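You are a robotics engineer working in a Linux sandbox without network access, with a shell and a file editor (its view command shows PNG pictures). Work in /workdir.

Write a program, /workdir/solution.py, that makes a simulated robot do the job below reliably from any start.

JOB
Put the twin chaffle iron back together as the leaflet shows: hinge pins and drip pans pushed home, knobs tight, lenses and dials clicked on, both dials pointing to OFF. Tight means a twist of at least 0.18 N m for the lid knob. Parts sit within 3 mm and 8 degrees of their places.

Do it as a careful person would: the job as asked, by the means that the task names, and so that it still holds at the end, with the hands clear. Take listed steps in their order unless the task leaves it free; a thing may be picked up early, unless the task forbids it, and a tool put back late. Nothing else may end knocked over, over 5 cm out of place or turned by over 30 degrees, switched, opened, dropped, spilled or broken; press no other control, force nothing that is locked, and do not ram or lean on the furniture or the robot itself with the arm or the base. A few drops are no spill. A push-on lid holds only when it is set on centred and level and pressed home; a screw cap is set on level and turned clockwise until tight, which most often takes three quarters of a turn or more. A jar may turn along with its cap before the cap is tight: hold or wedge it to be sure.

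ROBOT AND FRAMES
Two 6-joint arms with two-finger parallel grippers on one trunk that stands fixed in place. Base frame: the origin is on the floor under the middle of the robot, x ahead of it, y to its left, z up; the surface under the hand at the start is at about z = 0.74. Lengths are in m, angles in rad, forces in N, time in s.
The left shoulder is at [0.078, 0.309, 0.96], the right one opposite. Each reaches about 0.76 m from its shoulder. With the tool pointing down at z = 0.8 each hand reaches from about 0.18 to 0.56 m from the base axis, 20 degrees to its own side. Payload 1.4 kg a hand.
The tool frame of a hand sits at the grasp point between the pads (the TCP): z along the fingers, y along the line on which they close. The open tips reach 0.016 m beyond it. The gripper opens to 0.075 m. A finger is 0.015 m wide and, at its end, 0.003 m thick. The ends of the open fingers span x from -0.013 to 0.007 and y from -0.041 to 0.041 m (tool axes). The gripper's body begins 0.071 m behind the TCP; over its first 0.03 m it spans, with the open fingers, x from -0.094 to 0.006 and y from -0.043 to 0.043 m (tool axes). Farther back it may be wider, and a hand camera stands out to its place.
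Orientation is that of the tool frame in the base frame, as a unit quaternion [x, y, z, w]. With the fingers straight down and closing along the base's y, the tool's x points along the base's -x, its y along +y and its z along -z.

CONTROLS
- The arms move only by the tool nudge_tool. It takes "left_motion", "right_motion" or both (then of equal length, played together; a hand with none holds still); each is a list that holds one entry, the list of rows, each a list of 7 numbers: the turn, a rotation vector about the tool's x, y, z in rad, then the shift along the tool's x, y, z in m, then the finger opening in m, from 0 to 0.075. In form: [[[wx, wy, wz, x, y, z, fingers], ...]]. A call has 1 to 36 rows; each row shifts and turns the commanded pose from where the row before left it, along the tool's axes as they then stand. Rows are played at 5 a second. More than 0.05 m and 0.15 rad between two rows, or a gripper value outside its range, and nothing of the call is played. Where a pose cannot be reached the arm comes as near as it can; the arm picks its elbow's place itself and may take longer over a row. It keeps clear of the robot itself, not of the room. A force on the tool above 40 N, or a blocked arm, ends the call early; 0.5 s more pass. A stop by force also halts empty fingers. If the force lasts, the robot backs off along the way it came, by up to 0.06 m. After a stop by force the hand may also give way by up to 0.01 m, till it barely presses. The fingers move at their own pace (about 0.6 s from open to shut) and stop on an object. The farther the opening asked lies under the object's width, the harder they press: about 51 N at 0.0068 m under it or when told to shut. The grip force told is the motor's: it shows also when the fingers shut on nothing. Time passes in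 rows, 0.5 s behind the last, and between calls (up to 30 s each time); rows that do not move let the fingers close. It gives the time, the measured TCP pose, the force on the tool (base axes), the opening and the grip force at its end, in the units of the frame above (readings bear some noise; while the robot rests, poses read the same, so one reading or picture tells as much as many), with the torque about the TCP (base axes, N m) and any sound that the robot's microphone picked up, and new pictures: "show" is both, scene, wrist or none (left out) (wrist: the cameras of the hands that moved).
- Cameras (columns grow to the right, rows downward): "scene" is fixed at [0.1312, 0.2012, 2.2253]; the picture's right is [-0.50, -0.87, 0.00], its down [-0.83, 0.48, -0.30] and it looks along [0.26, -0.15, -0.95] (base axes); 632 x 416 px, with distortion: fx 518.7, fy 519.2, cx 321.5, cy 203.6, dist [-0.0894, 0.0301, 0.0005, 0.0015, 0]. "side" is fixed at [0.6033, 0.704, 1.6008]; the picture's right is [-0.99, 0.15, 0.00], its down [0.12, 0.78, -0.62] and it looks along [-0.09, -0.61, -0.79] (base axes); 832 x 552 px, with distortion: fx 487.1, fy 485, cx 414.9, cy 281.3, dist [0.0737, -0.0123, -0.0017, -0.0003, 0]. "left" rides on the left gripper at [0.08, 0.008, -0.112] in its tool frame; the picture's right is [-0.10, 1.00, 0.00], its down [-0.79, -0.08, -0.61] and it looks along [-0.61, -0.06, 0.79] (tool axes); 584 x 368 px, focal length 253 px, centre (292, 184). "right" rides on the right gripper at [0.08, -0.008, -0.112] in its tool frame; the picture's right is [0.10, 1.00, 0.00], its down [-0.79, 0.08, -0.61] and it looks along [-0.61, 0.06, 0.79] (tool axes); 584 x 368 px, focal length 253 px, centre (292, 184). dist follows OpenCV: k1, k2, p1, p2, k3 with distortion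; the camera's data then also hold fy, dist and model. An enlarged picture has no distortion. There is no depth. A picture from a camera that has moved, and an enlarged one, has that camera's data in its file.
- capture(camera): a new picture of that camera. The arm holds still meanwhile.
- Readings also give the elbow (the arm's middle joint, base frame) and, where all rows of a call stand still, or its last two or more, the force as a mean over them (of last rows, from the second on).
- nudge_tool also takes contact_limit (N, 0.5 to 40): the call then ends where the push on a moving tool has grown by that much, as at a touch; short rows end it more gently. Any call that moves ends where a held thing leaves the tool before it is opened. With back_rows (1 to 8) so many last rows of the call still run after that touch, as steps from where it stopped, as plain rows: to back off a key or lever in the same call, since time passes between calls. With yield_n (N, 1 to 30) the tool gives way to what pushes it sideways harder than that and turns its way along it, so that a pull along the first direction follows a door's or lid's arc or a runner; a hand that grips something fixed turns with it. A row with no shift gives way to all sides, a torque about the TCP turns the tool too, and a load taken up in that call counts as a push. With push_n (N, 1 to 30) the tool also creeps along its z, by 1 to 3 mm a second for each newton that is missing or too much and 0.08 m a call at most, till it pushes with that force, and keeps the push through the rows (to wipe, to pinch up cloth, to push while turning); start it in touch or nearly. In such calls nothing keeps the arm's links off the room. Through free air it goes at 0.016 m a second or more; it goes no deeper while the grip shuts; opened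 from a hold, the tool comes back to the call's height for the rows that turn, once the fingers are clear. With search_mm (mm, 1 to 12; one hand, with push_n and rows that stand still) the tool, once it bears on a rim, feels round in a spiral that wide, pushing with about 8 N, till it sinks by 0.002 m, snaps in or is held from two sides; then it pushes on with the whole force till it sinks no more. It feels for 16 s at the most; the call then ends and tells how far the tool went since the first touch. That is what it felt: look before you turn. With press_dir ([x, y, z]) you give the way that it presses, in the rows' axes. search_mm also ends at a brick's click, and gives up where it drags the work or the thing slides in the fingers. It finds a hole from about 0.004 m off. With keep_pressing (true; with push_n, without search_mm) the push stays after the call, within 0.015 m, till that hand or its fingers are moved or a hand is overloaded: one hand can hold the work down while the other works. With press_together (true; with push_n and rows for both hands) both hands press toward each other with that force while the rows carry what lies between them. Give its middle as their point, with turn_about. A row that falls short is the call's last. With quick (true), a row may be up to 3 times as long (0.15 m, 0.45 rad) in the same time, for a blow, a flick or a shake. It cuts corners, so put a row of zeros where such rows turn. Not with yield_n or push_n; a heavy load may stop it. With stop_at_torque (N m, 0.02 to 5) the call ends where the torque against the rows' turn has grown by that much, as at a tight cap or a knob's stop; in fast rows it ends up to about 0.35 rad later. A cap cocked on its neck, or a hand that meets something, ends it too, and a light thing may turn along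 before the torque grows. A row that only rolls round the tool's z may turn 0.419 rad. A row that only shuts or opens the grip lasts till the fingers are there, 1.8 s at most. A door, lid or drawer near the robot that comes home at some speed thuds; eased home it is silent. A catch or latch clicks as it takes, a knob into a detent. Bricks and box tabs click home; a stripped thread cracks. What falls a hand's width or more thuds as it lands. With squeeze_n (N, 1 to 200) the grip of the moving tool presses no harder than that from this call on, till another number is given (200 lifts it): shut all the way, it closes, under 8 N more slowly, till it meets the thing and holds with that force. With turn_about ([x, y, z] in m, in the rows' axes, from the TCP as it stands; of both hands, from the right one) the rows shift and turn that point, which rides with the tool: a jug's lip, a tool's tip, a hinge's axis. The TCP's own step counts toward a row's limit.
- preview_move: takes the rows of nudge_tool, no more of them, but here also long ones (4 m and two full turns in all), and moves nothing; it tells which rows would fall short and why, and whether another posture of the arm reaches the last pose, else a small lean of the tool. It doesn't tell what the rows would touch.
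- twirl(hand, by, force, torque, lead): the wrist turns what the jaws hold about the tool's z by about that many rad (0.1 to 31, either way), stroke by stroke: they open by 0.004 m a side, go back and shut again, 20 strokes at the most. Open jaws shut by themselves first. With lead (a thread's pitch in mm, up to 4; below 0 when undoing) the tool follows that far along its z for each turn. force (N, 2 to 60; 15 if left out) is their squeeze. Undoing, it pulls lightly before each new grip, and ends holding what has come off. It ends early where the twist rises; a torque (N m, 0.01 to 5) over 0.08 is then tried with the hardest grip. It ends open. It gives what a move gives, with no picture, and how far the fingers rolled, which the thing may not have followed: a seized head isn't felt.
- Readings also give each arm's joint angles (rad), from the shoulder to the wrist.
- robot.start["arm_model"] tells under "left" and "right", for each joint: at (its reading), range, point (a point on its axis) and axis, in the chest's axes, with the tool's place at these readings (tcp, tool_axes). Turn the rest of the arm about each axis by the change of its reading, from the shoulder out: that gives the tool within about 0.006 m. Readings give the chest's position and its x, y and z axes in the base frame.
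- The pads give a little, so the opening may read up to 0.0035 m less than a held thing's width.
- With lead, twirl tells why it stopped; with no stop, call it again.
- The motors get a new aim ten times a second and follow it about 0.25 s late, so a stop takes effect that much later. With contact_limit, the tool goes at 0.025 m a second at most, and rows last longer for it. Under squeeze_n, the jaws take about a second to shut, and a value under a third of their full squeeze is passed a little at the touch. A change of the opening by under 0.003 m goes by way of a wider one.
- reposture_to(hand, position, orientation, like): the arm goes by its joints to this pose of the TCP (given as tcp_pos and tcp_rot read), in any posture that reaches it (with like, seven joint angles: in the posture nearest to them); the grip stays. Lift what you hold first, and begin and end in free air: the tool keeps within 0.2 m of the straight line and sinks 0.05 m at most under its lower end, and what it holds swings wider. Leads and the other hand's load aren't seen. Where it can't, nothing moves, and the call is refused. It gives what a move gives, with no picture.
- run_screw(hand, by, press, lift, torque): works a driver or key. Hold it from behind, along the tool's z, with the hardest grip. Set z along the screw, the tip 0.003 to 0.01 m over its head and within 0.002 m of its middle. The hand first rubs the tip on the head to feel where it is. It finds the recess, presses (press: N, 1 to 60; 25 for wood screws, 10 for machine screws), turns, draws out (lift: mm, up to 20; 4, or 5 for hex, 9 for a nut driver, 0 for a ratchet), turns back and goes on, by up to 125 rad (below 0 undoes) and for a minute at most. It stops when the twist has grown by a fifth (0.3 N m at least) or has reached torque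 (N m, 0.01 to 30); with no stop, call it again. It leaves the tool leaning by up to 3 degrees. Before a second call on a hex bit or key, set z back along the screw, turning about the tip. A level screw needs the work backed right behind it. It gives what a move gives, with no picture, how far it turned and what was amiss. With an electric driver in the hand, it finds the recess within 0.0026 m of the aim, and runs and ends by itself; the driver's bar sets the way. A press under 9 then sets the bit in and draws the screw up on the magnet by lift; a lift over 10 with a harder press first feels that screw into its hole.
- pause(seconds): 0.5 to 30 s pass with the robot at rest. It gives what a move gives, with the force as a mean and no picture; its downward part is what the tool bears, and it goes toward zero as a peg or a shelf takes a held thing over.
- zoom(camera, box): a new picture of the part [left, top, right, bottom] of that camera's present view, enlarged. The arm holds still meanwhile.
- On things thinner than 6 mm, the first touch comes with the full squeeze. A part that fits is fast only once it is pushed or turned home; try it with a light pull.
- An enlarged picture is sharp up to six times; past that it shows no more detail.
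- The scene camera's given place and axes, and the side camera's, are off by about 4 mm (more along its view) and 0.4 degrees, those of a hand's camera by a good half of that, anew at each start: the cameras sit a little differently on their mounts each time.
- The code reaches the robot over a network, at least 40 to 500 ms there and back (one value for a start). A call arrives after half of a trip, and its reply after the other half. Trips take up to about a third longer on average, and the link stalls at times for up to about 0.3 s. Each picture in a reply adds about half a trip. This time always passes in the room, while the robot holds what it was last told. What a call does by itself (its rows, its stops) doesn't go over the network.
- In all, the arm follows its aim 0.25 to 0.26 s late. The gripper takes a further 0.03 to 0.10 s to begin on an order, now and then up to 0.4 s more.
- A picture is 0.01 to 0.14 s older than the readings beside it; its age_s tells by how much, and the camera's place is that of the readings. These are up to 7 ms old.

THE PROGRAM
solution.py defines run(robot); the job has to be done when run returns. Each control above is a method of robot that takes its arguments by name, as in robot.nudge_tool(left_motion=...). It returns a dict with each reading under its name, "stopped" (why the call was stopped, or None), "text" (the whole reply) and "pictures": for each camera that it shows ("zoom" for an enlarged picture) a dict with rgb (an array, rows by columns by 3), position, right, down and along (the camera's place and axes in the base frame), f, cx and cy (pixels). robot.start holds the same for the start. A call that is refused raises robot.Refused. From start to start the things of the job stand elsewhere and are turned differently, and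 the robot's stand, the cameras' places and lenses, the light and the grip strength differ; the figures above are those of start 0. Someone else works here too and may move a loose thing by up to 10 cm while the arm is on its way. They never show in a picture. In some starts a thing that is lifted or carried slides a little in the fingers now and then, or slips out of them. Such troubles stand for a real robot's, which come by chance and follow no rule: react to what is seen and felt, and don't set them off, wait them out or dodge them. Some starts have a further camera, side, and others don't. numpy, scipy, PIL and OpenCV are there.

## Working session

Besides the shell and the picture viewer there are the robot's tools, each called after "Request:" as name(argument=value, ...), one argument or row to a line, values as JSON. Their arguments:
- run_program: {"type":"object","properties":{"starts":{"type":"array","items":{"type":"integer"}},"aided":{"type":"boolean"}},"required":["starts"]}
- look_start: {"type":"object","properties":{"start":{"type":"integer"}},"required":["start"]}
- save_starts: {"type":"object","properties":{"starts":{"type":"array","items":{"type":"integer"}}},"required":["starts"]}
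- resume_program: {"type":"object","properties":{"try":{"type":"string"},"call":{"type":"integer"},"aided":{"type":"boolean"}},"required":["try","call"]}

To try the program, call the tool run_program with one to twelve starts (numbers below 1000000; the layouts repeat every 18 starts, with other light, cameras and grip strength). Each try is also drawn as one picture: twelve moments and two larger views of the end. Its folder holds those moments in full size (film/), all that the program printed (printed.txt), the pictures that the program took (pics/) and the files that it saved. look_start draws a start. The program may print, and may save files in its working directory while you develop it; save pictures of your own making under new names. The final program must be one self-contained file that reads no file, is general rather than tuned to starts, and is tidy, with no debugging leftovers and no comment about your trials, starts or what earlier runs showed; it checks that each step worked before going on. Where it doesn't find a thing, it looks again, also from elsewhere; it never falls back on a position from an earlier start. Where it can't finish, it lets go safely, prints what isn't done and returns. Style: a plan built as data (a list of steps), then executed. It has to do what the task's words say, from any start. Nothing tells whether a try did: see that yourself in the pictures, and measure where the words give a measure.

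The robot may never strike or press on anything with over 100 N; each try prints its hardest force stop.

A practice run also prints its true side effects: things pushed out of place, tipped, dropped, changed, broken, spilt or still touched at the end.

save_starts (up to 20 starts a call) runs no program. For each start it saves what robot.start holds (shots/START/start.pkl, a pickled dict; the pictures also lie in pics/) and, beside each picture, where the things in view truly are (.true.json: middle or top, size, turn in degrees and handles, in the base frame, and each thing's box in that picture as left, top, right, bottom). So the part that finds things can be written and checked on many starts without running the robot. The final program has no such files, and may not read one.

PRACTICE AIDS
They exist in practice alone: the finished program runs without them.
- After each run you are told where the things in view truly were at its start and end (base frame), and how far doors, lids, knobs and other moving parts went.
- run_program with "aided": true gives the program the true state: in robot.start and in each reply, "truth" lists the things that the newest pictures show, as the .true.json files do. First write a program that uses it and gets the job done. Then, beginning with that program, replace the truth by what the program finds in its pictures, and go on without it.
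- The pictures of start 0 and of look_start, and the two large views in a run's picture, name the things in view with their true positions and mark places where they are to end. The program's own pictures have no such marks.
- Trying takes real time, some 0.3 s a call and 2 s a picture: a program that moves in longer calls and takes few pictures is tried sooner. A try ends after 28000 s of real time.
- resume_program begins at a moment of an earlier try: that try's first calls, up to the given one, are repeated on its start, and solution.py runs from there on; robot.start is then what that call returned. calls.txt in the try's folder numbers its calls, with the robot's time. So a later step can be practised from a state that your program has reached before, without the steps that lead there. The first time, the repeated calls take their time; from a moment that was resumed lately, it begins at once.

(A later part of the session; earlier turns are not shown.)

```bash
cd /workdir && cat src/j_planner.py
```

```text
# ---------------------------------------------------------------- choosing hands, grips and stopovers

@dataclass
class Move:
    """A hand takes a thing to the stopover or, with none, to its seat, by one of its usual grips or of those given."""
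    cost: float
    hand: Hand
    thing: Thing
    grip: int
    stopover: np.ndarray = None
    grips: Grips = None

    @property
    def dragged(self):
        return self.grips is not None and self.grips is self.thing.kind.drags


def cheapest(moves):
    return min((move for move in moves if np.isfinite(move.cost)), key=lambda move: move.cost, default=None)


def sample(costs, below, most):
    """The ranks of so many costs at most, picked evenly from those below a bound."""
    ranks = np.flatnonzero(costs < below)
    return ranks[np.random.default_rng(0).permutation(len(ranks))[:most]]


def swept(shape, *poses):
    """The solid that a shape fills on a straight way through these poses."""
    zone = Shape(1)
    zone.solid(np.vstack([apply(pose, shape.hull) for pose in poses]) / MM)
    return zone, np.eye(4)


def seatings(step):
    """Poses in the base's frame at which a part may be let go, each with a cost."""
    rolls = {0: 0, 60: 1, -60: 1, 30: 4, -30: 4, 15: 4, -15: 4, 45: 4, -45: 4} if step.kind is PIN else {0: 0}
    shorts = (6, 12, 18) if step.finish == "shove" else (0,)
    return [(raised(step.short_of(short * MM, roll * DEG), MM * (step.kind is PAN)), cost + short / 8)
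            for roll, cost in rolls.items() for short in shorts]


def touches(point, way, depth):
    """Poses at which the shut fingertips, reaching this deep below a point, touch it when they come along the way.

    A pose costs more the higher up on the fingers the touch is.
    """
    family = fingertips([point / MM - (0, 0, depth / MM)])
    z, least, most, thick = np.array(FINGER)[::-1].T
    cuts = np.linspace(16, -30, 24)
    outline = np.vstack([np.c_[np.interp(cuts, z, x), side * np.interp(cuts, z, y), cuts]
                         for x, y in ((least, 0 * thick + 3), (most, thick)) for side in (1, -1)]) * MM
    points = apply(family.poses, outline) - point
    ahead = np.where(points[..., 2] < depth, points @ way, -1)
    family.poses[:, :3, 3] -= np.outer(ahead.max(1), way)
    family.costs += (ahead.max(1) - np.where(points[..., 2] < 0, ahead, -1).max(1)) / (2 * MM)
    return family


class Planner:
    """Rates tool poses by costs, which are infinite for those that cannot be taken, and picks the cheapest."""

    def __init__(self, world, hands):
        self.world, self.hands, self.shunned = world, hands, []

    def reach_costs(self, hand, tools):
        """The cost for being near a joint's end or like a pose at which something went wrong."""
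        room = np.minimum(hand.calibration.room(tools), hand.calibration.room(backed(tools, 0.02)) + 0.03)
        costs = np.where(room > 0.007, (0.14 / np.maximum(room, 0.007)) ** 2, np.inf)
        for pose in self.shunned:
            unlike = np.linalg.norm(tools[..., :3, :3] - pose[:3, :3], axis=(-2, -1))
            costs += 8 * np.exp(-(unlike / 0.35) ** 2) * (np.linalg.norm(tools[..., :2, 3] - pose[:2, 3], axis=-1) < 0.04)
        return costs

    def gap_costs(self, tools, openings, solids, costs):
        """Adds the cost for being near the table or these solids, and for having the camera's view blocked by them."""
        costs = costs + np.zeros(len(tools))
        for opening in np.unique(openings):
            pick = np.flatnonzero(np.isfinite(costs) & (openings == opening))
            gaps = self.world.gaps(tools[pick], hand_balls(min(opening, WIDE)), solids, 5 * MM) / MM
            costs[pick] += np.where(gaps > -3.5, np.interp(gaps, (-3.5, -1.5, 0.3, 1, 2, 5), (400, 60, 8, 2.5, 1, 0)), np.inf)
        pick = np.isfinite(costs)
        costs[pick] += np.interp(self.world.gaps(tools[pick], LINE_OF_SIGHT, solids, 5 * MM) / MM, (-8, 4), (5, 0))
        return costs

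    def costs(self, hand, tools, openings, solids, costs=0.0):
        return self.gap_costs(tools, openings, solids, costs + self.reach_costs(hand, tools))

    def take_costs(self, hand, thing, pose, costs=0.0, zones=()):
        grips = thing.kind.grips
        return self.costs(hand, pose @ grips.poses, grips.openings, [*self.world.solids(thing), *zones], costs + grips.costs)

    def best_take(self, thing):
        return cheapest(Move(costs.min(), hand, thing, costs.argmin())
                        for hand in self.hands for costs in [self.take_costs(hand, thing, thing.pose)])

    # ---- seats

    def seat_costs(self, hand, step, seats, grips, widths, solids):
        """Costs of putting a part on each of these seats with the grip of the same rank, over the whole way in."""
        base = self.world.base.pose
        entries = step.seat[:3, 3] - step.way * (step.entry + 4) * MM
        starts = seats.copy()
        starts[:, :3, 3] += np.outer((entries - seats[:, :3, 3]) @ step.way, step.way)
        costs = 0.5 * self.costs(hand, base @ starts @ grips, widths, solids)
        return self.costs(hand, base @ seats @ grips, widths + PLAY, solids, costs)

    def best_seat_costs(self, hand, step, solids):
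        """For each grip of a step's part, the cost of its best way into the seat."""
        grips = step.kind.grips
        costs = np.min([cost + self.seat_costs(hand, step, np.tile(seat, (len(grips.poses), 1, 1)), grips.poses, grips.widths, solids)
                        for seat, cost in seatings(step)], axis=0)
        return costs if step.kind.repeat else np.tile(costs.reshape(len(ANY), -1).min(0), len(ANY))

    def best_seat(self, hand, step, near=None):
        """The best seat for the part as the hand now holds it; one that is turned little from a given pose."""
        yaws = [0] if step.kind.repeat else np.arange(0, 360, 5) * DEG
        seats, costs = map(np.array, zip(*[(seat @ turn(2, yaw), cost) for seat, cost in seatings(step) for yaw in yaws]))
        if near is not None:
            costs = costs + 10 * np.linalg.norm((self.world.base.pose @ seats - near)[:, :3, :3], axis=(1, 2))
        costs = costs + self.seat_costs(hand, step, seats, inverse(hand.held), np.full(len(seats), hand.width),
                                        self.world.solids(hand.load))
        if np.isinf(costs.min()):
            raise Setback(f"the {step} cannot be put in from this grip")
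        return seats[costs.argmin()]

    def best_push(self, thing, point, way, distance, depth):
        """The hand and its first pose for pushing a thing at this point by this distance along the way."""
        family, best = touches(point, way, depth), []
        for hand in self.hands:
            costs = family.costs
            for along in (-8 * MM, distance / 2, distance + 3 * MM):
                costs = self.costs(hand, shift(along * way) @ family.poses, family.widths, self.world.solids(thing), costs)
            best.append(Move(costs.min(), hand, thing, costs.argmin()))
        best = cheapest(best)
        if best is None:
            raise Setback(f"the {thing.step} cannot be pushed")
        note("push", best.hand.name, round(best.cost, 1), round(distance / MM, 1))
        return best.hand, family.poses[best.grip]

    def best_stroke(self, thing):
        """The hand and the row of grips, in a round thing's frame, by which it is turned clockwise farthest at a time."""
        grips, best = thing.kind.grips, []
        for hand in self.hands:
            costs = self.costs(hand, thing.pose @ grips.poses, grips.widths + 4 * PLAY, self.world.solids(thing), grips.costs)
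            for count in range(3, 16):
                runs = (np.arange(len(ANY))[:, None] - np.arange(count)) % len(ANY)
                runs = np.arange(len(costs)).reshape(len(ANY), -1)[runs].swapaxes(1, 2).reshape(-1, count)
                scores = costs[runs].max(1) + costs[runs].mean(1) + 40 / (count - 1)
                best.append(Move(scores.min(), hand, thing, runs[scores.argmin()]))
        best = cheapest(best)
        if best is None:
            raise Setback(f"the {thing.step} cannot be turned")
        note("stroke", best.hand.name, round(best.cost, 1), len(best.grip))
        span = (len(best.grip) - 1) * 10
        return best.hand, turn(2, -np.linspace(0, span, math.ceil(span / 7.4) + 1) * DEG) @ grips.poses[best.grip[0]]

    def viewpoints(self, thing):
        """Hands with poses from which they see a thing from above, the best first and each from another side."""
        top = apply(thing.pose, thing.kind.shape.hull).max(0)[2]
        family, choices = grips((np.r_[thing.pose[:2, 3], top + 0.04] / MM, 60, ANY, 0, 0)), []
        for hand in self.hands:
            costs = self.costs(hand, family.poses, family.widths, self.world.solids(), family.costs)
            choices += [(cost, hand, pose) for cost, pose in zip(costs, family.poses) if cost < 20]
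        while choices:
            _, hand, pose = min(choices, key=lambda choice: choice[0])
            yield hand, pose
            choices = [choice for choice in choices if choice[2][:3, 1] @ pose[:3, 1] < 0.6]

    # ---- moves over the table

    def lane(self, step):
        """The room that a part and the hand need before the seat."""
        base = self.world.base.pose
        return swept(step.kind.shape, base @ step.seat, base @ shift(-step.way * (step.entry + 50) * MM) @ step.seat)

    def stopovers(self, thing, zones):
        """Poses on the table where the thing would stand well clear of the edge, of these zones and of all else."""
        x, y, yaw = mesh(np.arange(0.2, 0.66, 0.02), np.arange(-0.6, 0.61, 0.025), np.arange(0, 360, 20) * DEG).T
        poses = flat_pose(x, y, TABLE, yaw)
        corners = thing.kind.shape.hull[:, :2]
        corners = np.vstack([corners[ConvexHull(corners).vertices], [0, 0]])
        free = np.zeros((500, 800), np.uint8)
        cv2.fillConvexPoly(free, ((self.world.top + (0, 0.8)) / (2 * MM))[:, ::-1].astype(np.int32), 1)
        for shape, pose in (*self.world.solids(thing), *zones, *(self.lane(step) for step in PLAN if step.kind is PAN)):
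            cv2.fillConvexPoly(free, cv2.convexHull(((apply(pose, shape.hull)[:, 1::-1] + (0.8, 0)) / (2 * MM)).astype(np.int32)), 0)
        room = cv2.distanceTransform(free, cv2.DIST_L2, 3) * 2 * MM
        outline = np.vstack([corners, 0.5 * (corners + np.roll(corners, 1, 0)), 0.5 * corners])
        cells = ((apply(poses, np.c_[outline, np.zeros(len(outline))])[..., :2] + (0, 0.8)) / (2 * MM)).astype(int)
        return poses[sample(-room[cells[..., 0], cells[..., 1]].min(1), -0.02, 700)]

    def via_stopover(self, thing, takes, gives, zones=()):
        """Good first carries to a stopover, given each hand's costs for taking and for seating by each grip."""
        poses, grips = self.stopovers(thing, zones), thing.kind.grips

        def quick(table):
            """For each stopover, the cost by reach alone."""
            best = np.full(len(poses), np.inf)
            for hand, costs in table.items():
                few = sample(costs, min(costs.min() + 10, 1e3), 30)
                best = np.minimum(best, (costs[few] + self.reach_costs(hand, poses[:, None] @ grips.poses[few])).min(1, initial=np.inf))
            return best

        way = 6 * np.linalg.norm(poses[:, :3, 3] - thing.pose[:3, 3], axis=1)
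        bounds, moves = quick(takes) + np.minimum(quick(gives), 50 + 50 * poses[:, 0, 3]) + way, []
        for i in np.argsort(bounds)[:40]:
            if np.isinf(bounds[i]) or sum(move.cost < 50 for move in moves) > 8:
                break
            onward = min(self.take_costs(hand, thing, poses[i], costs, zones).min() for hand, costs in gives.items())
            for hand, costs in takes.items():
                costs = self.take_costs(hand, thing, poses[i], costs - grips.costs)
                moves.append(Move(8 + costs.min() + min(onward, 50 + 50 * poses[i, 0, 3]) + way[i], hand, thing, costs.argmin(), poses[i]))
        return moves

    def leanings(self, thing, grip, opening):
        """The two most upright poses, each with a cost, at which a thing in this grip touches the table at the origin."""
        poses = hand_turn(0, np.arange(-90, 91, 5) * DEG) @ inverse(grip)
        corners = apply(poses, thing.kind.shape.hull)
        poses[:, :3, 3] -= np.c_[corners.mean(1)[:, :2], corners[..., 2].min(1)]
        costs = self.gap_costs(raised(poses @ grip, TABLE), np.full(len(poses), opening), [], 25 * np.arccos(np.clip(poses[:, 2, 2], -1, 1)))
        return [(costs[i], poses[i]) for i in np.argsort(costs)[:2]]

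    def release(self, hand, thing, grip, opening, poses):
        """The cost of the best of these poses for letting go of a thing in this grip, and that pose."""
        way = 20 * np.linalg.norm((poses - thing.pose)[:, :3, 3], axis=1)
        costs = self.costs(hand, poses @ grip, np.full(len(poses), opening), self.world.solids(thing), way)
        return costs.min(), poses[costs.argmin()]

    def turnovers(self, thing, zones):
        """Carries after which a tumbled thing is let go on the table, as nearly upright as can be."""
        holds, places, moves = thing.kind.holds, self.stopovers(thing, zones), []
        for hand in self.hands:
            takes = self.costs(hand, thing.pose @ holds.poses, holds.openings, self.world.solids(), holds.costs)
            choices = [(takes[grip] + cost, grip, pose) for grip in sample(takes, takes.min() + 30, 150)
                       for cost, pose in self.leanings(thing, holds.poses[grip], holds.openings[grip])]
            for cost, grip, pose in sorted(choices, key=lambda choice: choice[0])[:12]:
                more, pose = self.release(hand, thing, holds.poses[grip], holds.openings[grip], places @ pose)
                moves.append(Move(8 + cost + more, hand, thing, grip, pose, holds))
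        return moves

    def best_aside(self, thing, zones):
        """The carry that takes a thing to the table outside these zones, or None."""
        takes = {hand: self.take_costs(hand, thing, thing.pose) for hand in self.hands}
        moves = self.via_stopover(thing, takes, dict.fromkeys(self.hands, 0 * thing.kind.grips.costs), zones)
        if thing.askew and thing.step is None and all(move.cost > 30 for move in moves):
            moves += self.turnovers(thing, zones)
        return cheapest(moves)

    def best_rest(self, hand):
        """The pose on the table in which the held part is best set down; upright if that can be."""
        thing, grip, opening = hand.load, inverse(hand.held), hand.width + 2 * PLAY
        places = self.stopovers(thing, ())
        for _, lean in [(0, np.eye(4)), *self.leanings(thing, grip, opening)]:
            cost, pose = self.release(hand, thing, grip, opening, places @ lean)
            if np.isfinite(cost):
                return pose
        raise Setback(f"there is no room to set the {thing.kind.name} down")

    def drag_costs(self, hand, thing, solids):
        """The cost of each of a thing's drags, and the way toward the hand's shoulder; shut fingertips have to hook the thing."""
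        drags, way = thing.kind.drags, unit((shoulder(hand.side) - thing.pose[:3, 3]) * (1, 1, 0))
        tools = thing.pose @ drags.poses
        costs = drags.costs + self.reach_costs(hand, tools)
        hooks = np.flatnonzero(np.isfinite(costs) & (drags.widths == 0))
        tips = np.array([apply(tools[hooks], TIPS[None])[:, 0] + length * way for length in np.arange(0, 0.05, 0.002)])
        gaps = thing.kind.shape.distance(apply(inverse(thing.pose), tips.reshape(-1, 3))).reshape(len(tips), -1)
        costs[hooks[gaps.min(0) > 2.5 * MM]] = np.inf
        costs[np.argsort(costs)[2500:]] = np.inf
        return self.gap_costs(tools, drags.openings, [thing.solid, *solids], costs), way

    def drags(self, thing):
        """Ways to slide a thing over free table to where it is easier to grip."""
        drags, solids, moves = thing.kind.drags, self.world.solids(thing), []
        rim = thing.kind.shape.hull * (1, 1, 0) + (0, 0, 8 * MM)
        for hand in self.hands:
            starts, way = self.drag_costs(hand, thing, solids)
            few = np.argsort(starts)[:min(40, np.isfinite(starts).sum())]
            for length, angle in mesh((0.04, 0.07, 0.1), np.arange(0, 360, 20) * DEG) if len(few) else ():
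                path = np.array(line(thing.pose, shift(length * rotation(angle * UP) @ way) @ thing.pose, 6))
                if self.world.gaps(path, np.c_[rim, np.zeros(len(rim))], solids).min() > 6 * MM:
                    costs = starts[few] + 60 * abs(np.linalg.norm(path[-1, :2, 3] - shoulder(hand.side)[:2]) - 0.45)
                    for pose in path[[2, 5]]:
                        costs = costs + self.costs(hand, raised(pose, 3 * MM) @ drags.poses[few], 0 * few, solids) / 4
                    if np.isfinite(costs.min()):
                        onward = min(25, *(self.take_costs(other, thing, path[-1]).min() for other in self.hands))
                        moves.append(Move(12 + costs.min() + onward, hand, thing, few[costs.argmin()], path[-1], drags))
        return moves

    def best_move(self, step, things):
        """The next move that brings one of the things toward the step's seat, or None if none can be moved."""
        seat, moves = (self.world.base.pose @ step.seat)[:3, 3], []
        gives = {thing: {hand: self.best_seat_costs(hand, step, self.world.solids(thing)) for hand in self.hands} for thing in things}
        takes = {thing: {hand: self.take_costs(hand, thing, thing.pose) for hand in self.hands} for thing in things}
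        for thing, hand in itertools.product(things, self.hands):
            costs = takes[thing][hand] + gives[thing][hand] + 10 * np.linalg.norm(thing.pose[:3, 3] - seat)
            moves.append(Move(costs.min(), hand, thing, costs.argmin()))
        if all(move.cost > 16 for move in moves):
            for move in [move for thing in things for move in self.via_stopover(thing, takes[thing], gives[thing])]:
                move.cost += 10 * np.linalg.norm(move.stopover[:3, 3] - seat)
                moves.append(move)
        if step.kind.drags and all(move.cost > 35 for move in moves):
            moves += [move for thing in things if thing.step is None for move in self.drags(thing)]
        return cheapest(moves)

    # ---- where the base stands

    def seat_trouble(self, step):
        """A function that gives the cost of a step's best way in if the base were slid by a given shift."""
        base, grips = self.world.base.pose, step.kind.grips
        solids = [self.world.base.solid, *((done.kind.shape, base @ done.seat) for done in PLAN[:PLAN.index(step)])]
        seats, costs = map(np.array, zip(*seatings(step)))
        tools = ((base @ seats)[:, None] @ grips.poses).reshape(-1, 4, 4)
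        costs = costs[:, None] + self.gap_costs(raised(grips.poses, TABLE), grips.openings, [], grips.costs)
        costs = self.gap_costs(tools, np.tile(grips.widths + PLAY, len(seats)), solids, costs.ravel())
        few = sample(costs, costs.min() + 6, 250)
        back = shift(-base[:3, :3] @ step.way * step.entry * MM)
        return lambda slide: min((costs[few] + self.reach_costs(hand, slide @ tools[few])
                                  + 0.5 * self.reach_costs(hand, slide @ back @ tools[few])).min() for hand in self.hands)

    def take_trouble(self, thing):
        """A function that gives the cost of getting hold of a thing if the base, with its lids on, were slid by a given shift."""
        base, grips, choices = self.world.base.pose, thing.kind.grips, []
        iron = [self.world.base.solid, *((step.kind.shape, base @ step.seat) for step in PLAN if step.kind in (TEAL, YELLOW))]
        for hand in self.hands:
            costs = self.costs(hand, thing.pose @ grips.poses, grips.openings, self.world.fixed, grips.costs)
            few = sample(costs, 40, 60)
            choices.append((thing.pose @ grips.poses[few], costs[few]))
            if thing.kind.drags and thing.pose[0, 3] > base[0, 3]:
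                costs, way = self.drag_costs(hand, thing, self.world.fixed)
                few = sample(costs, costs.min() + 8, 60)
                choices.append((shift(0.045 * way) @ thing.pose @ thing.kind.drags.poses[few], costs[few] + 8))
        tools, costs = map(np.concatenate, zip(*choices))
        balls = hand_balls(grips.openings[0])

        def trouble(slide):
            gaps = self.world.gaps(raised(tools, 0.03), balls, [(shape, raised(slide @ pose, 0.03)) for shape, pose in iron])
            return (costs + np.interp(gaps / MM, (0, 4, 10, 22), (100, 25, 8, 0))).min(initial=np.inf)

        return trouble

    def best_slide(self, steps):
        """The drag of the base after which the seats of these steps and all parts are best in reach; None if it may stay."""
        base, drags = self.world.base, BASE.drags
        troubles = {step: self.seat_trouble(step) for step in steps}
        troubles.update({thing: self.take_trouble(thing) for thing in self.world.loose()})

        def worry(key, slide):
            return min(max(troubles[key](slide) - 4, 0) ** 2 / 8, 100)

        now = {key: worry(key, np.eye(4)) for key in troubles}
        note("trouble", [(key.kind.name, round(float(value))) for key, value in now.items() if value > 0.5])
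        hindrance = {thing: 5 + getattr(self.best_take(thing), "cost", np.inf) for thing in self.world.loose()}
        choices, best = [], Move(sum(now.values()), None, base, 0)
        for slide in [shift(x, y, 0) for x, y in mesh(np.arange(-0.16, 0.05, 0.02), np.arange(-0.24, 0.25, 0.02)) if math.hypot(x, y) > 0.03]:
            in_way = self.world.within(swept(BASE.shape, base.pose, slide @ base.pose))
            cost = 10 + 30 * np.linalg.norm(slide[:3, 3]) + sum(hindrance[thing] for thing in in_way)
            if cost < best.cost and all(BASE.shape.distance(apply(inverse(slide @ base.pose) @ pose, np.linspace(*shape.hull[[0, 4]], 20))).min()
                                        > 0.02 for shape, pose in self.world.fixed):
                choices.append((cost, slide, in_way))
        for cost, slide, in_way in sorted(choices, key=lambda choice: choice[0]):
            for key in sorted(now, key=now.get, reverse=True):
                if cost < best.cost and key not in in_way:
                    cost += worry(key, slide)
            for hand in self.hands if cost < best.cost else ():
                costs = sum(self.reach_costs(hand, pose @ drags.poses) for pose in (base.pose, slide @ base.pose)) + drags.costs
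                best = cheapest([best, Move(cost + costs.min(), hand, base, costs.argmin(), slide @ base.pose, drags)])
        return best if best.hand else None
```

```bash
cd /workdir && cat src/a_geom.py src/b_shape_core.py src/c_fit.py
```

```text
"""Puts the twin chaffle iron together as its leaflet shows.

The scene camera maps the table top and finds the parts. The speckles of that map and the
edges of the iron tell each hand camera where it truly is, which corrects the arms' readings.
Every part is measured in the fingers, set in place by feel, and looked at afterwards.
"""
import contextlib
import functools
import itertools
import math
from dataclasses import dataclass, field

import cv2
import numpy as np
from scipy.spatial import ConvexHull

cv2.setNumThreads(1)

MM = 1e-3
DEG = math.pi / 180
TABLE = 0.74
UP = np.array([0.0, 0.0, 1.0])


class Setback(Exception):
    """A move or a check did not come off; the step may be tried anew."""


# ---------------------------------------------------------------- poses

def unit(v):
    v = np.asarray(v, float)
    return v / np.maximum(np.linalg.norm(v, axis=-1, keepdims=True), 1e-12)


def wrap(angle):
    return (angle + math.pi) % (2 * math.pi) - math.pi


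def rotation(vector):
    return cv2.Rodrigues(np.asarray(vector, float).reshape(3, 1))[0]


def rotation_vector(matrix):
    sine = 0.5 * np.array([matrix[2, 1] - matrix[1, 2], matrix[0, 2] - matrix[2, 0], matrix[1, 0] - matrix[0, 1]])
    size, cosine = np.linalg.norm(sine), 0.5 * (np.trace(matrix) - 1)
    if cosine < -0.9:
        return cv2.Rodrigues(np.ascontiguousarray(matrix))[0].ravel()
    return sine * (math.atan2(size, cosine) / size if size > 1e-12 else 1.0)


def turn(axis, angle):
    """4 x 4 turns about the x, y or z axis (0, 1, 2), for one angle or an array of them."""
    angle = np.asarray(angle, float)
    out = np.zeros(angle.shape + (4, 4))
    i, j = (axis + 1) % 3, (axis + 2) % 3
    out[..., axis, axis] = out[..., 3, 3] = 1
    out[..., i, i] = out[..., j, j] = np.cos(angle)
    out[..., j, i] = np.sin(angle)
    out[..., i, j] = -out[..., j, i]
    return out


def shift(x, y=None, z=None):
    out = np.eye(4)
    out[:3, 3] = x if y is None else (x, y, z)
    return out


def flat_pose(x, y, z, yaw):
    """An upright pose, or an array of them."""
    out = turn(2, yaw + 0 * (x + y + z))
    out[..., 0, 3], out[..., 1, 3], out[..., 2, 3] = x, y, z
    return out


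def inverse(pose):
    out = np.eye(4)
    out[:3, :3] = pose[:3, :3].T
    out[:3, 3] = -pose[:3, :3].T @ pose[:3, 3]
    return out


def apply(pose, points):
    """Points moved by one pose, or a row of points for each of an array of poses."""
    if pose.ndim == 2:
        return np.asarray(points, float) @ pose[:3, :3].T + pose[:3, 3]
    return points @ pose[..., :3, :3].swapaxes(-1, -2) + pose[..., None, :3, 3]


def yaw_of(pose):
    return math.atan2(pose[1, 0] - pose[0, 1], pose[0, 0] + pose[1, 1])


def tilt_of(pose):
    return math.acos(min(1.0, max(-1.0, pose[2, 2])))


def apart(one, other):
    return np.linalg.norm(one[:3, 3] - other[:3, 3])


def twisted(pose, twist):
    """The pose shifted by twist[:3] and turned about its own origin by twist[3:], in outer axes."""
    out = pose.copy()
    out[:3, :3] = rotation(twist[3:]) @ pose[:3, :3]
    out[:3, 3] += twist[:3]
    return out


def twist_between(start, end):
    return np.r_[end[:3, 3] - start[:3, 3], rotation_vector(end[:3, :3] @ start[:3, :3].T)]


def lever(arms):
    """Matrices that take a twist about an origin to the motion of points at these offsets."""
    arms = np.asarray(arms, float)
    out = np.zeros(arms.shape[:-1] + (3, 6))
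    for i in range(3):
        j, k = (i + 1) % 3, (i + 2) % 3
        out[..., i, i] = 1
        out[..., i, 3 + j] = arms[..., k]
        out[..., i, 3 + k] = -arms[..., j]
    return out


def carry_twist(offset):
    """Takes a twist about one origin to the same motion about an origin at this offset."""
    out = np.eye(6)
    out[:3] = lever(offset)
    return out


def spread(shift_mm, turn_deg, axes=None):
    """Covariance of a twist with these standard deviations along and about the given axes."""
    sd = np.r_[np.broadcast_to(shift_mm, 3) * MM, np.broadcast_to(turn_deg, 3) * DEG]
    frame = np.kron(np.eye(2), np.eye(3) if axes is None else axes[:3, :3])
    return frame @ np.diag(sd ** 2) @ frame.T


def carried(cover, origin, point):
    """The covariance of a twist about one origin, as one about another point."""
    carry = carry_twist(point - origin)
    return carry @ cover @ carry.T


def line(start, end, steps):
    twist = twist_between(start, end)
    return [twisted(start, twist * (i + 1) / steps) for i in range(steps)]


# ---------------------------------------------------------------- arm kinematics

JOINT_LOW = np.array([-2.583, -1.535, 0.035, -1.535, 0.035, -2.059])
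JOINT_HIGH = np.array([3.019, 2.059, 3.054, 1.535, 3.106, 2.059])
UPPER_ARM, FOREARM, ELBOW_BEND = 0.264, math.hypot(0.245, 0.06), math.atan2(0.06, 0.245)
WRIST_LINK, TOOL_OFFSET = 0.074, np.array([0.044, 0.0, 0.1663])
LINK_OFFSETS = [shift(0.02, 0, 0), shift(0, 0, UPPER_ARM), shift(-0.06, 0, 0.245), shift(0, 0, WRIST_LINK),
                np.eye(4), shift(TOOL_OFFSET)]
JOINT_AXES = (2, 1, 1, 1, 0, 2)
POINTING_DOWN = np.diag([-1.0, 1.0, -1.0, 1.0])


def shoulder(side):
    """Side is 1 for the left arm and -1 for the right."""
    return np.array([0.06, 0.3 * side, 0.96])


def chain(side, joints):
    """Tool pose, joint positions and joint axes, for one row of joint angles or an array of them."""
    signs = np.array([-side, 1, 1, 1, -side, -side])
    angles, pose = signs * (joints - (0, 0, 0, 0, math.pi / 2, 0)), shift(shoulder(side))
    points, axes = np.zeros((2,) + angles.shape + (3,))
    for i, axis in enumerate(JOINT_AXES):
        points[..., i, :], axes[..., i, :] = pose[..., :3, 3], signs[i] * pose[..., :3, axis]
        pose = pose @ turn(axis, angles[..., i]) @ LINK_OFFSETS[i]
    return pose, points, axes


def jacobian(points, axes, at):
    return np.vstack([np.cross(axes, at - points).T, axes.T])


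def solve_joints(side, poses):
    """Joint angles for one tool pose or an array of them; the arm is stretched toward what is out of reach."""
    turns = poses[..., :3, :3]
    wrist = poses[..., :3, 3] - turns @ TOOL_OFFSET - shoulder(side)
    swing = np.arctan2(wrist[..., 1], wrist[..., 0])
    local = turn(2, -swing)[..., :3, :3] @ turns
    pitch = np.arctan2(local[..., 0, 2], local[..., 2, 2]) % (2 * math.pi)
    lean = -np.arcsin(np.clip(local[..., 1, 2], -1, 1))
    roll = np.arctan2(local[..., 1, 0], local[..., 1, 1])
    out = np.hypot(wrist[..., 0], wrist[..., 1]) - 0.02 - WRIST_LINK * np.sin(pitch)
    up = wrist[..., 2] - WRIST_LINK * np.cos(pitch)
    cosine = (out ** 2 + up ** 2 - UPPER_ARM ** 2 - FOREARM ** 2) / (2 * UPPER_ARM * FOREARM)
    elbow = np.arccos(np.clip(cosine, -1, math.cos(0.16)))
    lift = np.arctan2(out, up) - np.arctan2(FOREARM * np.sin(elbow), UPPER_ARM + FOREARM * np.cos(elbow))
    return np.stack([-side * swing, lift, elbow + ELBOW_BEND, pitch - lift - elbow - ELBOW_BEND,
                     math.pi / 2 - side * lean, -side * roll], -1)


def joint_room(joints):
    """How far the joints are from their ends (rad) and the arm from its full stretch (dm); negative if beyond."""
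    room = np.minimum(joints - JOINT_LOW, JOINT_HIGH - joints).min(-1)
    return np.minimum(room, 10 * (UPPER_ARM + FOREARM) * (math.cos(0.08) - np.cos((joints[..., 2] - ELBOW_BEND) / 2)))


def body_gap(tools):
    """How far the hand, at each tool pose, is from being held off by the arms' feet or the shelf that they stand on."""
    balls = [(x, side * y, z, radius) for side in (1, -1)
             for x, y, z, radius in ((-77, 48, -58, 18), (-4, 48, -58, 18), (82, 8, -125, 17), (-7, 39, 12, 2), (-25, 30, -24, 34))]
    balls = np.array(balls + [(-44, 0, -125, 45), (-44, 0, -185, 45)]) * MM
    x, y, z = np.moveaxis(apply(tools, balls[:, :3]), -1, 0)
    shelf = np.linalg.norm(np.maximum([x - 0.16, np.abs(y) - 0.432, z - 0.862], 0), axis=0)
    foot = np.maximum(np.hypot(x - 0.06, np.abs(y) - 0.3) - 0.055, z - 1.012)
    return (np.minimum(shelf, foot) - balls[:, 3]).min(-1)


def hand_turn(heading, tilt):
    """Fingers down with the camera at the back, leaning by tilt toward the heading."""
    return turn(2, heading) @ turn(1, -np.asarray(tilt, float)) @ POINTING_DOWN


# ---------------------------------------------------------------- shapes

def around(radius, z, count, x=0.0, y=0.0):
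    angle = (np.arange(count) + 0.5) * 2 * math.pi / count
    return np.c_[x + radius * np.cos(angle), y + radius * np.sin(angle), np.full(count, z)]


def mesh(*axes):
    return np.stack(np.meshgrid(*axes, indexing="ij"), -1).reshape(-1, len(axes)).astype(float)


class Shape:
    """A thing in its own frame, given in mm: solids that hide and block, edges and coloured spots that show."""
    SKIN = 0.35 * MM

    def __init__(self, spacing):
        self.spacing = spacing
        self.tubes, self.blocks, self.corners, self.barrels, self.rims = [], [], [], [], []
        self.marks, self.spots = np.zeros((0, 7)), {}

    @property
    def hull(self):
        return np.vstack(self.corners)

    @property
    def radius(self):
        return np.linalg.norm(self.hull[:, :2], axis=1).max()

    def span(self):
        return np.linalg.norm(self.hull, axis=1).max()

    def bulk(self):
        """Points spread evenly through the solids."""
        points = np.random.default_rng(0).uniform(self.hull.min(0), self.hull.max(0), (3000, 3))
        return points[self.distance(points) < 0][:150]

    def tube(self, x, y, inner, outer, low, high):
        self.tubes.append(np.array([x, y, inner, outer, low, high]) * MM)
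        self.corners.append(np.vstack([around(outer, z, 16, x, y) for z in (low, high)]) * MM)

    def solid(self, corners):
        """The convex body with these corners."""
        self.corners.append(np.reshape(corners, (-1, 3)) * MM)
        faces = np.unique(ConvexHull(self.corners[-1]).equations.round(7), axis=0)
        self.blocks.append((faces[:, :3], -faces[:, 3]))
        return np.array(corners, float)

    def block(self, xs, ys, zs):
        return self.solid([[(xs[i], ys[j], z) for i, j in ((0, 0), (1, 0), (1, 1), (0, 1))] for z in zs])

    def paint(self, colour, points):
        self.spots[colour] = np.vstack([self.spots.get(colour, np.zeros((0, 3))), np.reshape(points, (-1, 3)) * MM])

    def mark(self, points, tangents, weight):
        self.marks = np.vstack([self.marks, np.c_[points * MM, tangents, np.full(len(points), weight)]])

    def stroke(self, start, end, weight=1.0):
        start, end = np.array(start, float), np.array(end, float)
        count = max(2, round(np.linalg.norm(end - start) / self.spacing))
        share = (np.arange(count)[:, None] + 0.8) / (count + 0.6)
        self.mark(start + share * (end - start), np.tile(unit(end - start), (count, 1)), weight)

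    def frame(self, ends, weight=1.0):
        """Marks all edges of a prism."""
        for i in range(len(ends[0])):
            self.stroke(ends[0][i], ends[1][i], weight)
            for end in ends:
                self.stroke(end[i - 1], end[i], weight)

    def circle(self, centre, radius, weight=1.0, axis=2):
        count = max(8, round(2 * math.pi * radius / self.spacing))
        angle = np.arange(count) * 2 * math.pi / count
        radial = np.roll(np.c_[np.zeros(count), np.cos(angle), np.sin(angle)], axis, 1)
        self.mark(np.array(centre) + radius * radial, np.cross(np.eye(3)[axis], radial), weight)

    def barrel(self, start, end, radius, end_radius=None, weight=1.0):
        """A round surface whose outline depends on where it is seen from."""
        ends = np.array([start, end], float) * MM
        count = max(2, round(np.linalg.norm(ends[1] - ends[0]) / (self.spacing * MM)))
        self.barrels.append((ends, radius * MM, (radius if end_radius is None else end_radius) * MM, weight, count))

    def rounded(self, centre, radius, fillet, weight=1.0):
        """A rounded rim (a torus about z) whose outline depends on where it is seen from."""
        count = max(8, round(2 * math.pi * (radius + abs(fillet)) / self.spacing))
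        self.rims.append((np.array(centre) * MM, radius * MM, fillet * MM, weight, count))

    def edges(self, eye):
        marks = [self.marks]
        for (start, end), first, last, weight, count in self.barrels:
            axis = unit(end - start)
            toward = unit(eye - start - axis * ((eye - start) @ axis))
            sine = min(first / max((eye - start) @ toward, 1e-6), 0.9)
            share = (np.arange(count)[:, None] + 0.8) / (count + 0.6)
            for hand in (1, -1):
                out = hand * np.cross(axis, toward) * math.sqrt(1 - sine ** 2) + toward * sine
                a, b = start + first * out, end + last * out
                marks.append(np.c_[a + share * (b - a), np.tile(np.r_[unit(b - a), weight], (count, 1))])
        for centre, radius, fillet, weight, count in self.rims:
            angle = np.arange(count) * 2 * math.pi / count
            radial = np.c_[np.cos(angle), np.sin(angle), np.zeros(count)]
            tangent, core = np.cross(UP, radial), centre + radius * radial
            out = unit(np.cross(tangent, eye - core))
            out *= np.sign((out * radial).sum(1, keepdims=True) + 1e-9)
            marks.append(np.c_[core + fillet * out, tangent, np.full(count, weight)])
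        marks = np.vstack(marks)
        return marks[:, :3], marks[:, 3:6], marks[:, 6]

    def hides(self, points, eye):
        """Which of the points a solid hides from the eye."""
        way = eye - points
        way = np.where(np.abs(way) < 1e-9, 1e-9, way)
        hidden = np.zeros(len(points), bool)
        for normals, limits in self.blocks:
            rate = way @ normals.T
            cross = (limits - self.SKIN - points @ normals.T) / np.where(np.abs(rate) < 1e-12, 1e-12, rate)
            hidden |= np.where(rate < 0, cross, 0).max(1, initial=0) < np.where(rate > 0, cross, 1).min(1, initial=1)
        level = (way[:, :2] ** 2).sum(1)
        for x, y, inner, outer, low, high in self.tubes:
            offset = points[:, :2] - (x, y)
            middle = -(offset * way[:, :2]).sum(1) / level
            miss = (offset ** 2).sum(1) / level - middle ** 2
            half = np.sqrt(np.maximum((outer - self.SKIN) ** 2 / level - miss, 0))
            a, b = (low + self.SKIN - points[:, 2]) / way[:, 2], (high - self.SKIN - points[:, 2]) / way[:, 2]
            enter = np.maximum(np.maximum(np.minimum(a, b), middle - half), 0)
            leave = np.minimum(np.minimum(np.maximum(a, b), middle + half), 1)
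            bore = np.sqrt(np.maximum((inner + self.SKIN) ** 2 / level - miss, 0)) * (inner > 0)
            hidden |= (enter < leave) & ((enter < middle - bore) | (leave > middle + bore))
        return hidden

    def distance(self, points):
        """How far the points lie outside the solids, or a little less."""
        best = np.full(len(points), np.inf)
        for normals, limits in self.blocks:
            best = np.minimum(best, (points @ normals.T - limits).max(1))
        for x, y, inner, outer, low, high in self.tubes:
            radius = np.hypot(points[:, 0] - x, points[:, 1] - y)
            aside = np.maximum(radius - outer, inner - radius if inner else -1)
            above = np.maximum(points[:, 2] - high, low - points[:, 2])
            best = np.minimum(best, np.where((aside > 0) & (above > 0), np.hypot(aside, above), np.maximum(aside, above)))
        return best

# ---------------------------------------------------------------- pictures and edge fitting

class View:
    """A picture without distortion, the pose of its camera (axes: right, down, along), and the robot's solids before it."""

    def __init__(self, picture, pose=None, hiding=()):
        self.hiding = hiding
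        self.rgb = np.ascontiguousarray(picture["rgb"], np.uint8)
        self.focal = float(picture["f"])
        self.centre = np.array([picture["cx"], picture["cy"]], float) - 0.5
        self.size = np.array(self.rgb.shape[1::-1])
        self.pose = given_pose(picture) if pose is None else pose

    def project(self, points):
        local = apply(inverse(self.pose), points)
        depth = np.maximum(local[..., 2], 1e-3)
        return local[..., :2] / depth[..., None] * self.focal + self.centre, depth

    def motion(self, points):
        """Pixels per metre for small moves of the points."""
        pixels, depth = self.project(points)
        axes = self.pose[:3, :3].T
        slope = (pixels - self.centre) / self.focal
        return (axes[:2] - slope[..., None] * axes[2]) * (self.focal / depth)[..., None, None]

    def rays(self, pixels):
        slope = (np.asarray(pixels, float) - self.centre) / self.focal
        return np.concatenate([slope, np.ones(slope.shape[:-1] + (1,))], -1) @ self.pose[:3, :3].T

    def on_plane(self, pixels, height):
        rays = self.rays(pixels)
        return self.pose[:3, 3] + rays * (height - self.pose[2, 3]) / np.minimum(rays[..., 2:], -1e-6)

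    def inside(self, pixels, border=0):
        return np.all((pixels >= border) & (pixels <= self.size - 1 - border), -1)

    def covered(self, solids, margin=0):
        """A mask of the pixels that these shapes, each with its pose, cover."""
        mask = np.zeros(self.size[::-1], np.uint8)
        for shape, pose in solids:
            for corners in shape.corners:
                pixels, depth = self.project(apply(pose, corners))
                if depth.max() > 0.01:
                    hull = cv2.convexHull(np.clip(pixels, -2e4, 2e4).astype(np.int32))
                    cv2.fillConvexPoly(mask, hull, 255)
        return cv2.dilate(mask, np.ones((2 * margin + 1,) * 2, np.uint8))


def given_pose(picture):
    axes = np.column_stack([picture[k] for k in ("right", "down", "along")]).astype(float)
    left, _, right = np.linalg.svd(axes)
    pose = shift(np.asarray(picture["position"], float))
    pose[:3, :3] = left @ right
    return pose


def tone(rgb):
    """Channels in which a step between two dark surfaces counts about as much as between bright ones."""
    root = np.sqrt(rgb.astype(np.float32) + 4)
    return cv2.transform(root, np.array([[0.33, 0.34, 0.33], [0.5, 0, -0.5], [-0.35, 0.7, -0.35]], np.float32))


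@dataclass
class Fit:
    """A fitted pose, its covariance, the share of the expected edges that was seen, and their number."""
    pose: np.ndarray
    cover: np.ndarray
    seen: float
    count: int


class EdgeSet:
    """The edges of a shape that one view should show at a pose."""
    HALF_STEP = 0.35

    def __init__(self, view, shape, pose, others):
        eye = view.pose[:3, 3]
        points, tangents, self.weight = shape.edges(apply(inverse(pose), eye))
        self.local = points
        points, tangents = apply(pose, points), tangents @ pose[:3, :3].T
        pixels, depth = view.project(points)
        keep, line = view.inside(pixels, 3) & (depth > 0.02), unit(pose[:3, 3] - eye)
        for solid, place in [(shape, pose), *view.hiding, *others]:
            toward = place[:3, 3] - eye
            if toward @ toward - (toward @ line) ** 2 < (solid.span + shape.span) ** 2:
                back = inverse(place)
                keep[keep] = ~solid.hides(apply(back, points[keep]), apply(back, eye))
        motion = view.motion(points)
        along = np.einsum("nij,nj->ni", motion, tangents)
        length = np.linalg.norm(along, axis=1) * depth / view.focal
        keep &= length > 0.2
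        along = unit(along[keep])
        self.view, self.local, self.pixels, self.depth = view, self.local[keep], pixels[keep], depth[keep]
        self.weight = self.weight[keep] * np.minimum(length[keep], 1)
        self.along, self.normal = along, along[:, ::-1] * (1, -1)
        self.slope = motion[keep] @ lever(points[keep] - pose[:3, 3])

    def scorer(self, blur, reach):
        """A function that rates twists by how well the edges then lie on steps in the picture."""
        low = np.maximum(self.pixels.min(0) - reach - 4 * blur, 0).astype(int)
        high = np.minimum(self.pixels.max(0) + reach + 4 * blur + 1, self.view.size).astype(int)
        scale = min(1.0, 1.2 / blur)
        crop = tone(self.view.rgb[low[1]:high[1], low[0]:high[0]])
        size = np.maximum(np.round((high - low) * scale).astype(int), 2)
        crop = cv2.GaussianBlur(cv2.resize(crop, tuple(size), interpolation=cv2.INTER_AREA), (0, 0), 0.9)
        du, dv = cv2.Sobel(crop, -1, 1, 0, scale=0.3), cv2.Sobel(crop, -1, 0, 1, scale=0.3)
        tensor = np.dstack([(du * du).sum(2), 2 * (du * dv).sum(2), (dv * dv).sum(2)])
        pick = slice(None, None, max(1, len(self.pixels) // 160))
        scale = size / (high - low)
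        start = ((self.pixels[pick] - low + 0.5) * scale - 0.5).astype(np.float32)
        slope = (self.slope[pick] * scale[:, None]).astype(np.float32)
        nx, ny = self.normal[pick].T
        form = np.stack([nx * nx - ny * ny, 2 * nx * ny, ny * ny - nx * nx], -1).astype(np.float32)
        weight = self.weight[pick] * len(self.pixels) / len(start)

        def rate(twists):
            at = start + (twists.astype(np.float32) @ slope.reshape(-1, 6).T).reshape(len(twists), -1, 2)
            power = np.einsum("snk,nk->sn", cv2.remap(tensor, at, None, cv2.INTER_LINEAR), form)
            step = np.sqrt(np.maximum(power, 0))
            return (step / (step + 2 * self.HALF_STEP)) @ weight
        return rate

    def steps(self, reach):
        """Offsets (pixels along the normals) and strengths of the steps near each edge point."""
        stride = max(0.75, self.view.focal / self.depth.mean() * 0.1 * MM)
        offsets = np.arange(-math.ceil(reach / stride) - 3, math.ceil(reach / stride) + 4) * stride
        line_up = self.pixels[:, None] + offsets[:, None] * self.normal[:, None]
        profile = 0
        for aside in (-2, -1, 0, 1, 2):
            at = (line_up + aside * stride * self.along[:, None]).astype(np.float32)
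            sample = cv2.remap(self.view.rgb, at, None, cv2.INTER_LINEAR, borderMode=cv2.BORDER_REPLICATE)
            profile = profile + 0.2 * sample.astype(np.float32)
        toned = tone(profile)
        step = np.linalg.norm(toned[:, 3:-1] + toned[:, 4:] - toned[:, 1:-3] - toned[:, :-4], axis=2) / 2
        sharp = np.linalg.norm(2 * (profile[:, 3:-1] - profile[:, 1:-3]) + profile[:, 4:] - profile[:, :-4], axis=2)
        before, here, after = sharp[:, :-2], sharp[:, 1:-1], sharp[:, 2:]
        peak = (here > before) & (here >= after)
        fine = 0.5 * (before - after) / np.minimum(before - 2 * here + after, -1e-6)
        step = step[:, 1:-1]
        return offsets[3:-3] + np.where(peak, fine, 0) * stride, peak * step ** 2 / (step ** 2 + self.HALF_STEP ** 2)


def search_pose(sets, cover):
    """The twist within the prior that lays the edges best on the pictures, found by sampling."""
    random = np.random.default_rng(0)
    values, vectors = np.linalg.eigh(cover)
    root = vectors * np.sqrt(np.maximum(values, 0))
    total = sum(s.weight.sum() for s in sets)
    reaches = [np.sqrt((np.einsum("nij,jk->nik", s.slope, root) ** 2).sum((1, 2))).mean() for s in sets]
    best, width = np.zeros((1, 6)), 1.2
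    for share in (0.25, 0.12, 0.06):
        raters = [s.scorer(max(1.0, r * share), 3 * r) for s, r in zip(sets, reaches)]
        for _ in range(2):
            draws = np.vstack([best, best[random.integers(len(best), size=300)] + width * random.normal(size=(300, 6))])
            score = sum(rate(draws @ root.T) for rate in raters) / total - 0.002 * (draws ** 2).sum(1)
            best, width = draws[np.argsort(-score)[:12]], width * 0.55
    return root @ best[0]


def fit_pose(views, shape, prior, cover, others=()):
    """Fits a shape's pose to its edges in the views, from a prior pose with this twist covariance.

    The shape's size is a little unsure, the more so the less of it shows, so a part of what looks like a move
    along the view is not believed.
    """
    def edge_sets():
        sets = [EdgeSet(view, shape, pose, others) for view in views]
        return [s for s in sets if len(s.pixels) >= 4]

    pose = prior
    sets = edge_sets()
    showing = np.vstack([s.local for s in sets] or [shape.hull])
    extent = np.clip(2.0 * showing.std(0).max(), 0.4 * shape.radius, shape.radius)
    sizing = np.r_[apply(prior, showing.mean(0)) - views[0].pose[:3, 3], 0, 0, 0] * 0.2 * MM * shape.radius / extent ** 2
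    believed, cover = cover, cover + np.outer(sizing, sizing)
    known = np.linalg.inv(cover)
    if sets:
        pose = twisted(pose, search_pose(sets, cover))
        sets = edge_sets()
    info, seen, count = known, 0.0, 0
    for gates in ((0.9, 0.7, 0.5), (0.45, 0.3, 0.25, 0.25)):
        if not sets:
            break
        offset, twist, found = twist_between(prior, pose), np.zeros(6), []
        for s in sets:
            per_mm = np.maximum(s.view.focal / s.depth * MM, 2.4)[:, None]
            found.append((np.einsum("ni,nij->nj", s.normal, s.slope), per_mm, *s.steps(2.5 * gates[0] * per_mm.mean())))
        for gate in gates:
            info, pull, hit = known.copy(), -known @ offset, 0.0
            for s, (slope, per_mm, offsets, strength) in zip(sets, found):
                trust = strength * np.exp(-0.5 * ((offsets - (slope @ twist)[:, None]) / (gate * per_mm)) ** 2)
                rows, choice = np.arange(len(trust)), trust.argmax(1)
                weight = s.weight * trust[rows, choice]
                hit += weight.sum()
                weight = weight / (0.3 * per_mm[:, 0]) ** 2
                info += slope.T @ (slope * weight[:, None])
                pull += slope.T @ (weight * offsets[rows, choice])
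            twist = np.linalg.solve(info, pull)
        pose = twisted(pose, twist)
        seen, count = hit / sum(s.weight.sum() for s in sets), sum(len(s.pixels) for s in sets)
        if gates[-1] > 0.25:
            sets = edge_sets()
    return Fit(twisted(prior, believed @ known @ twist_between(prior, pose)), np.linalg.inv(info), seen, count)
```

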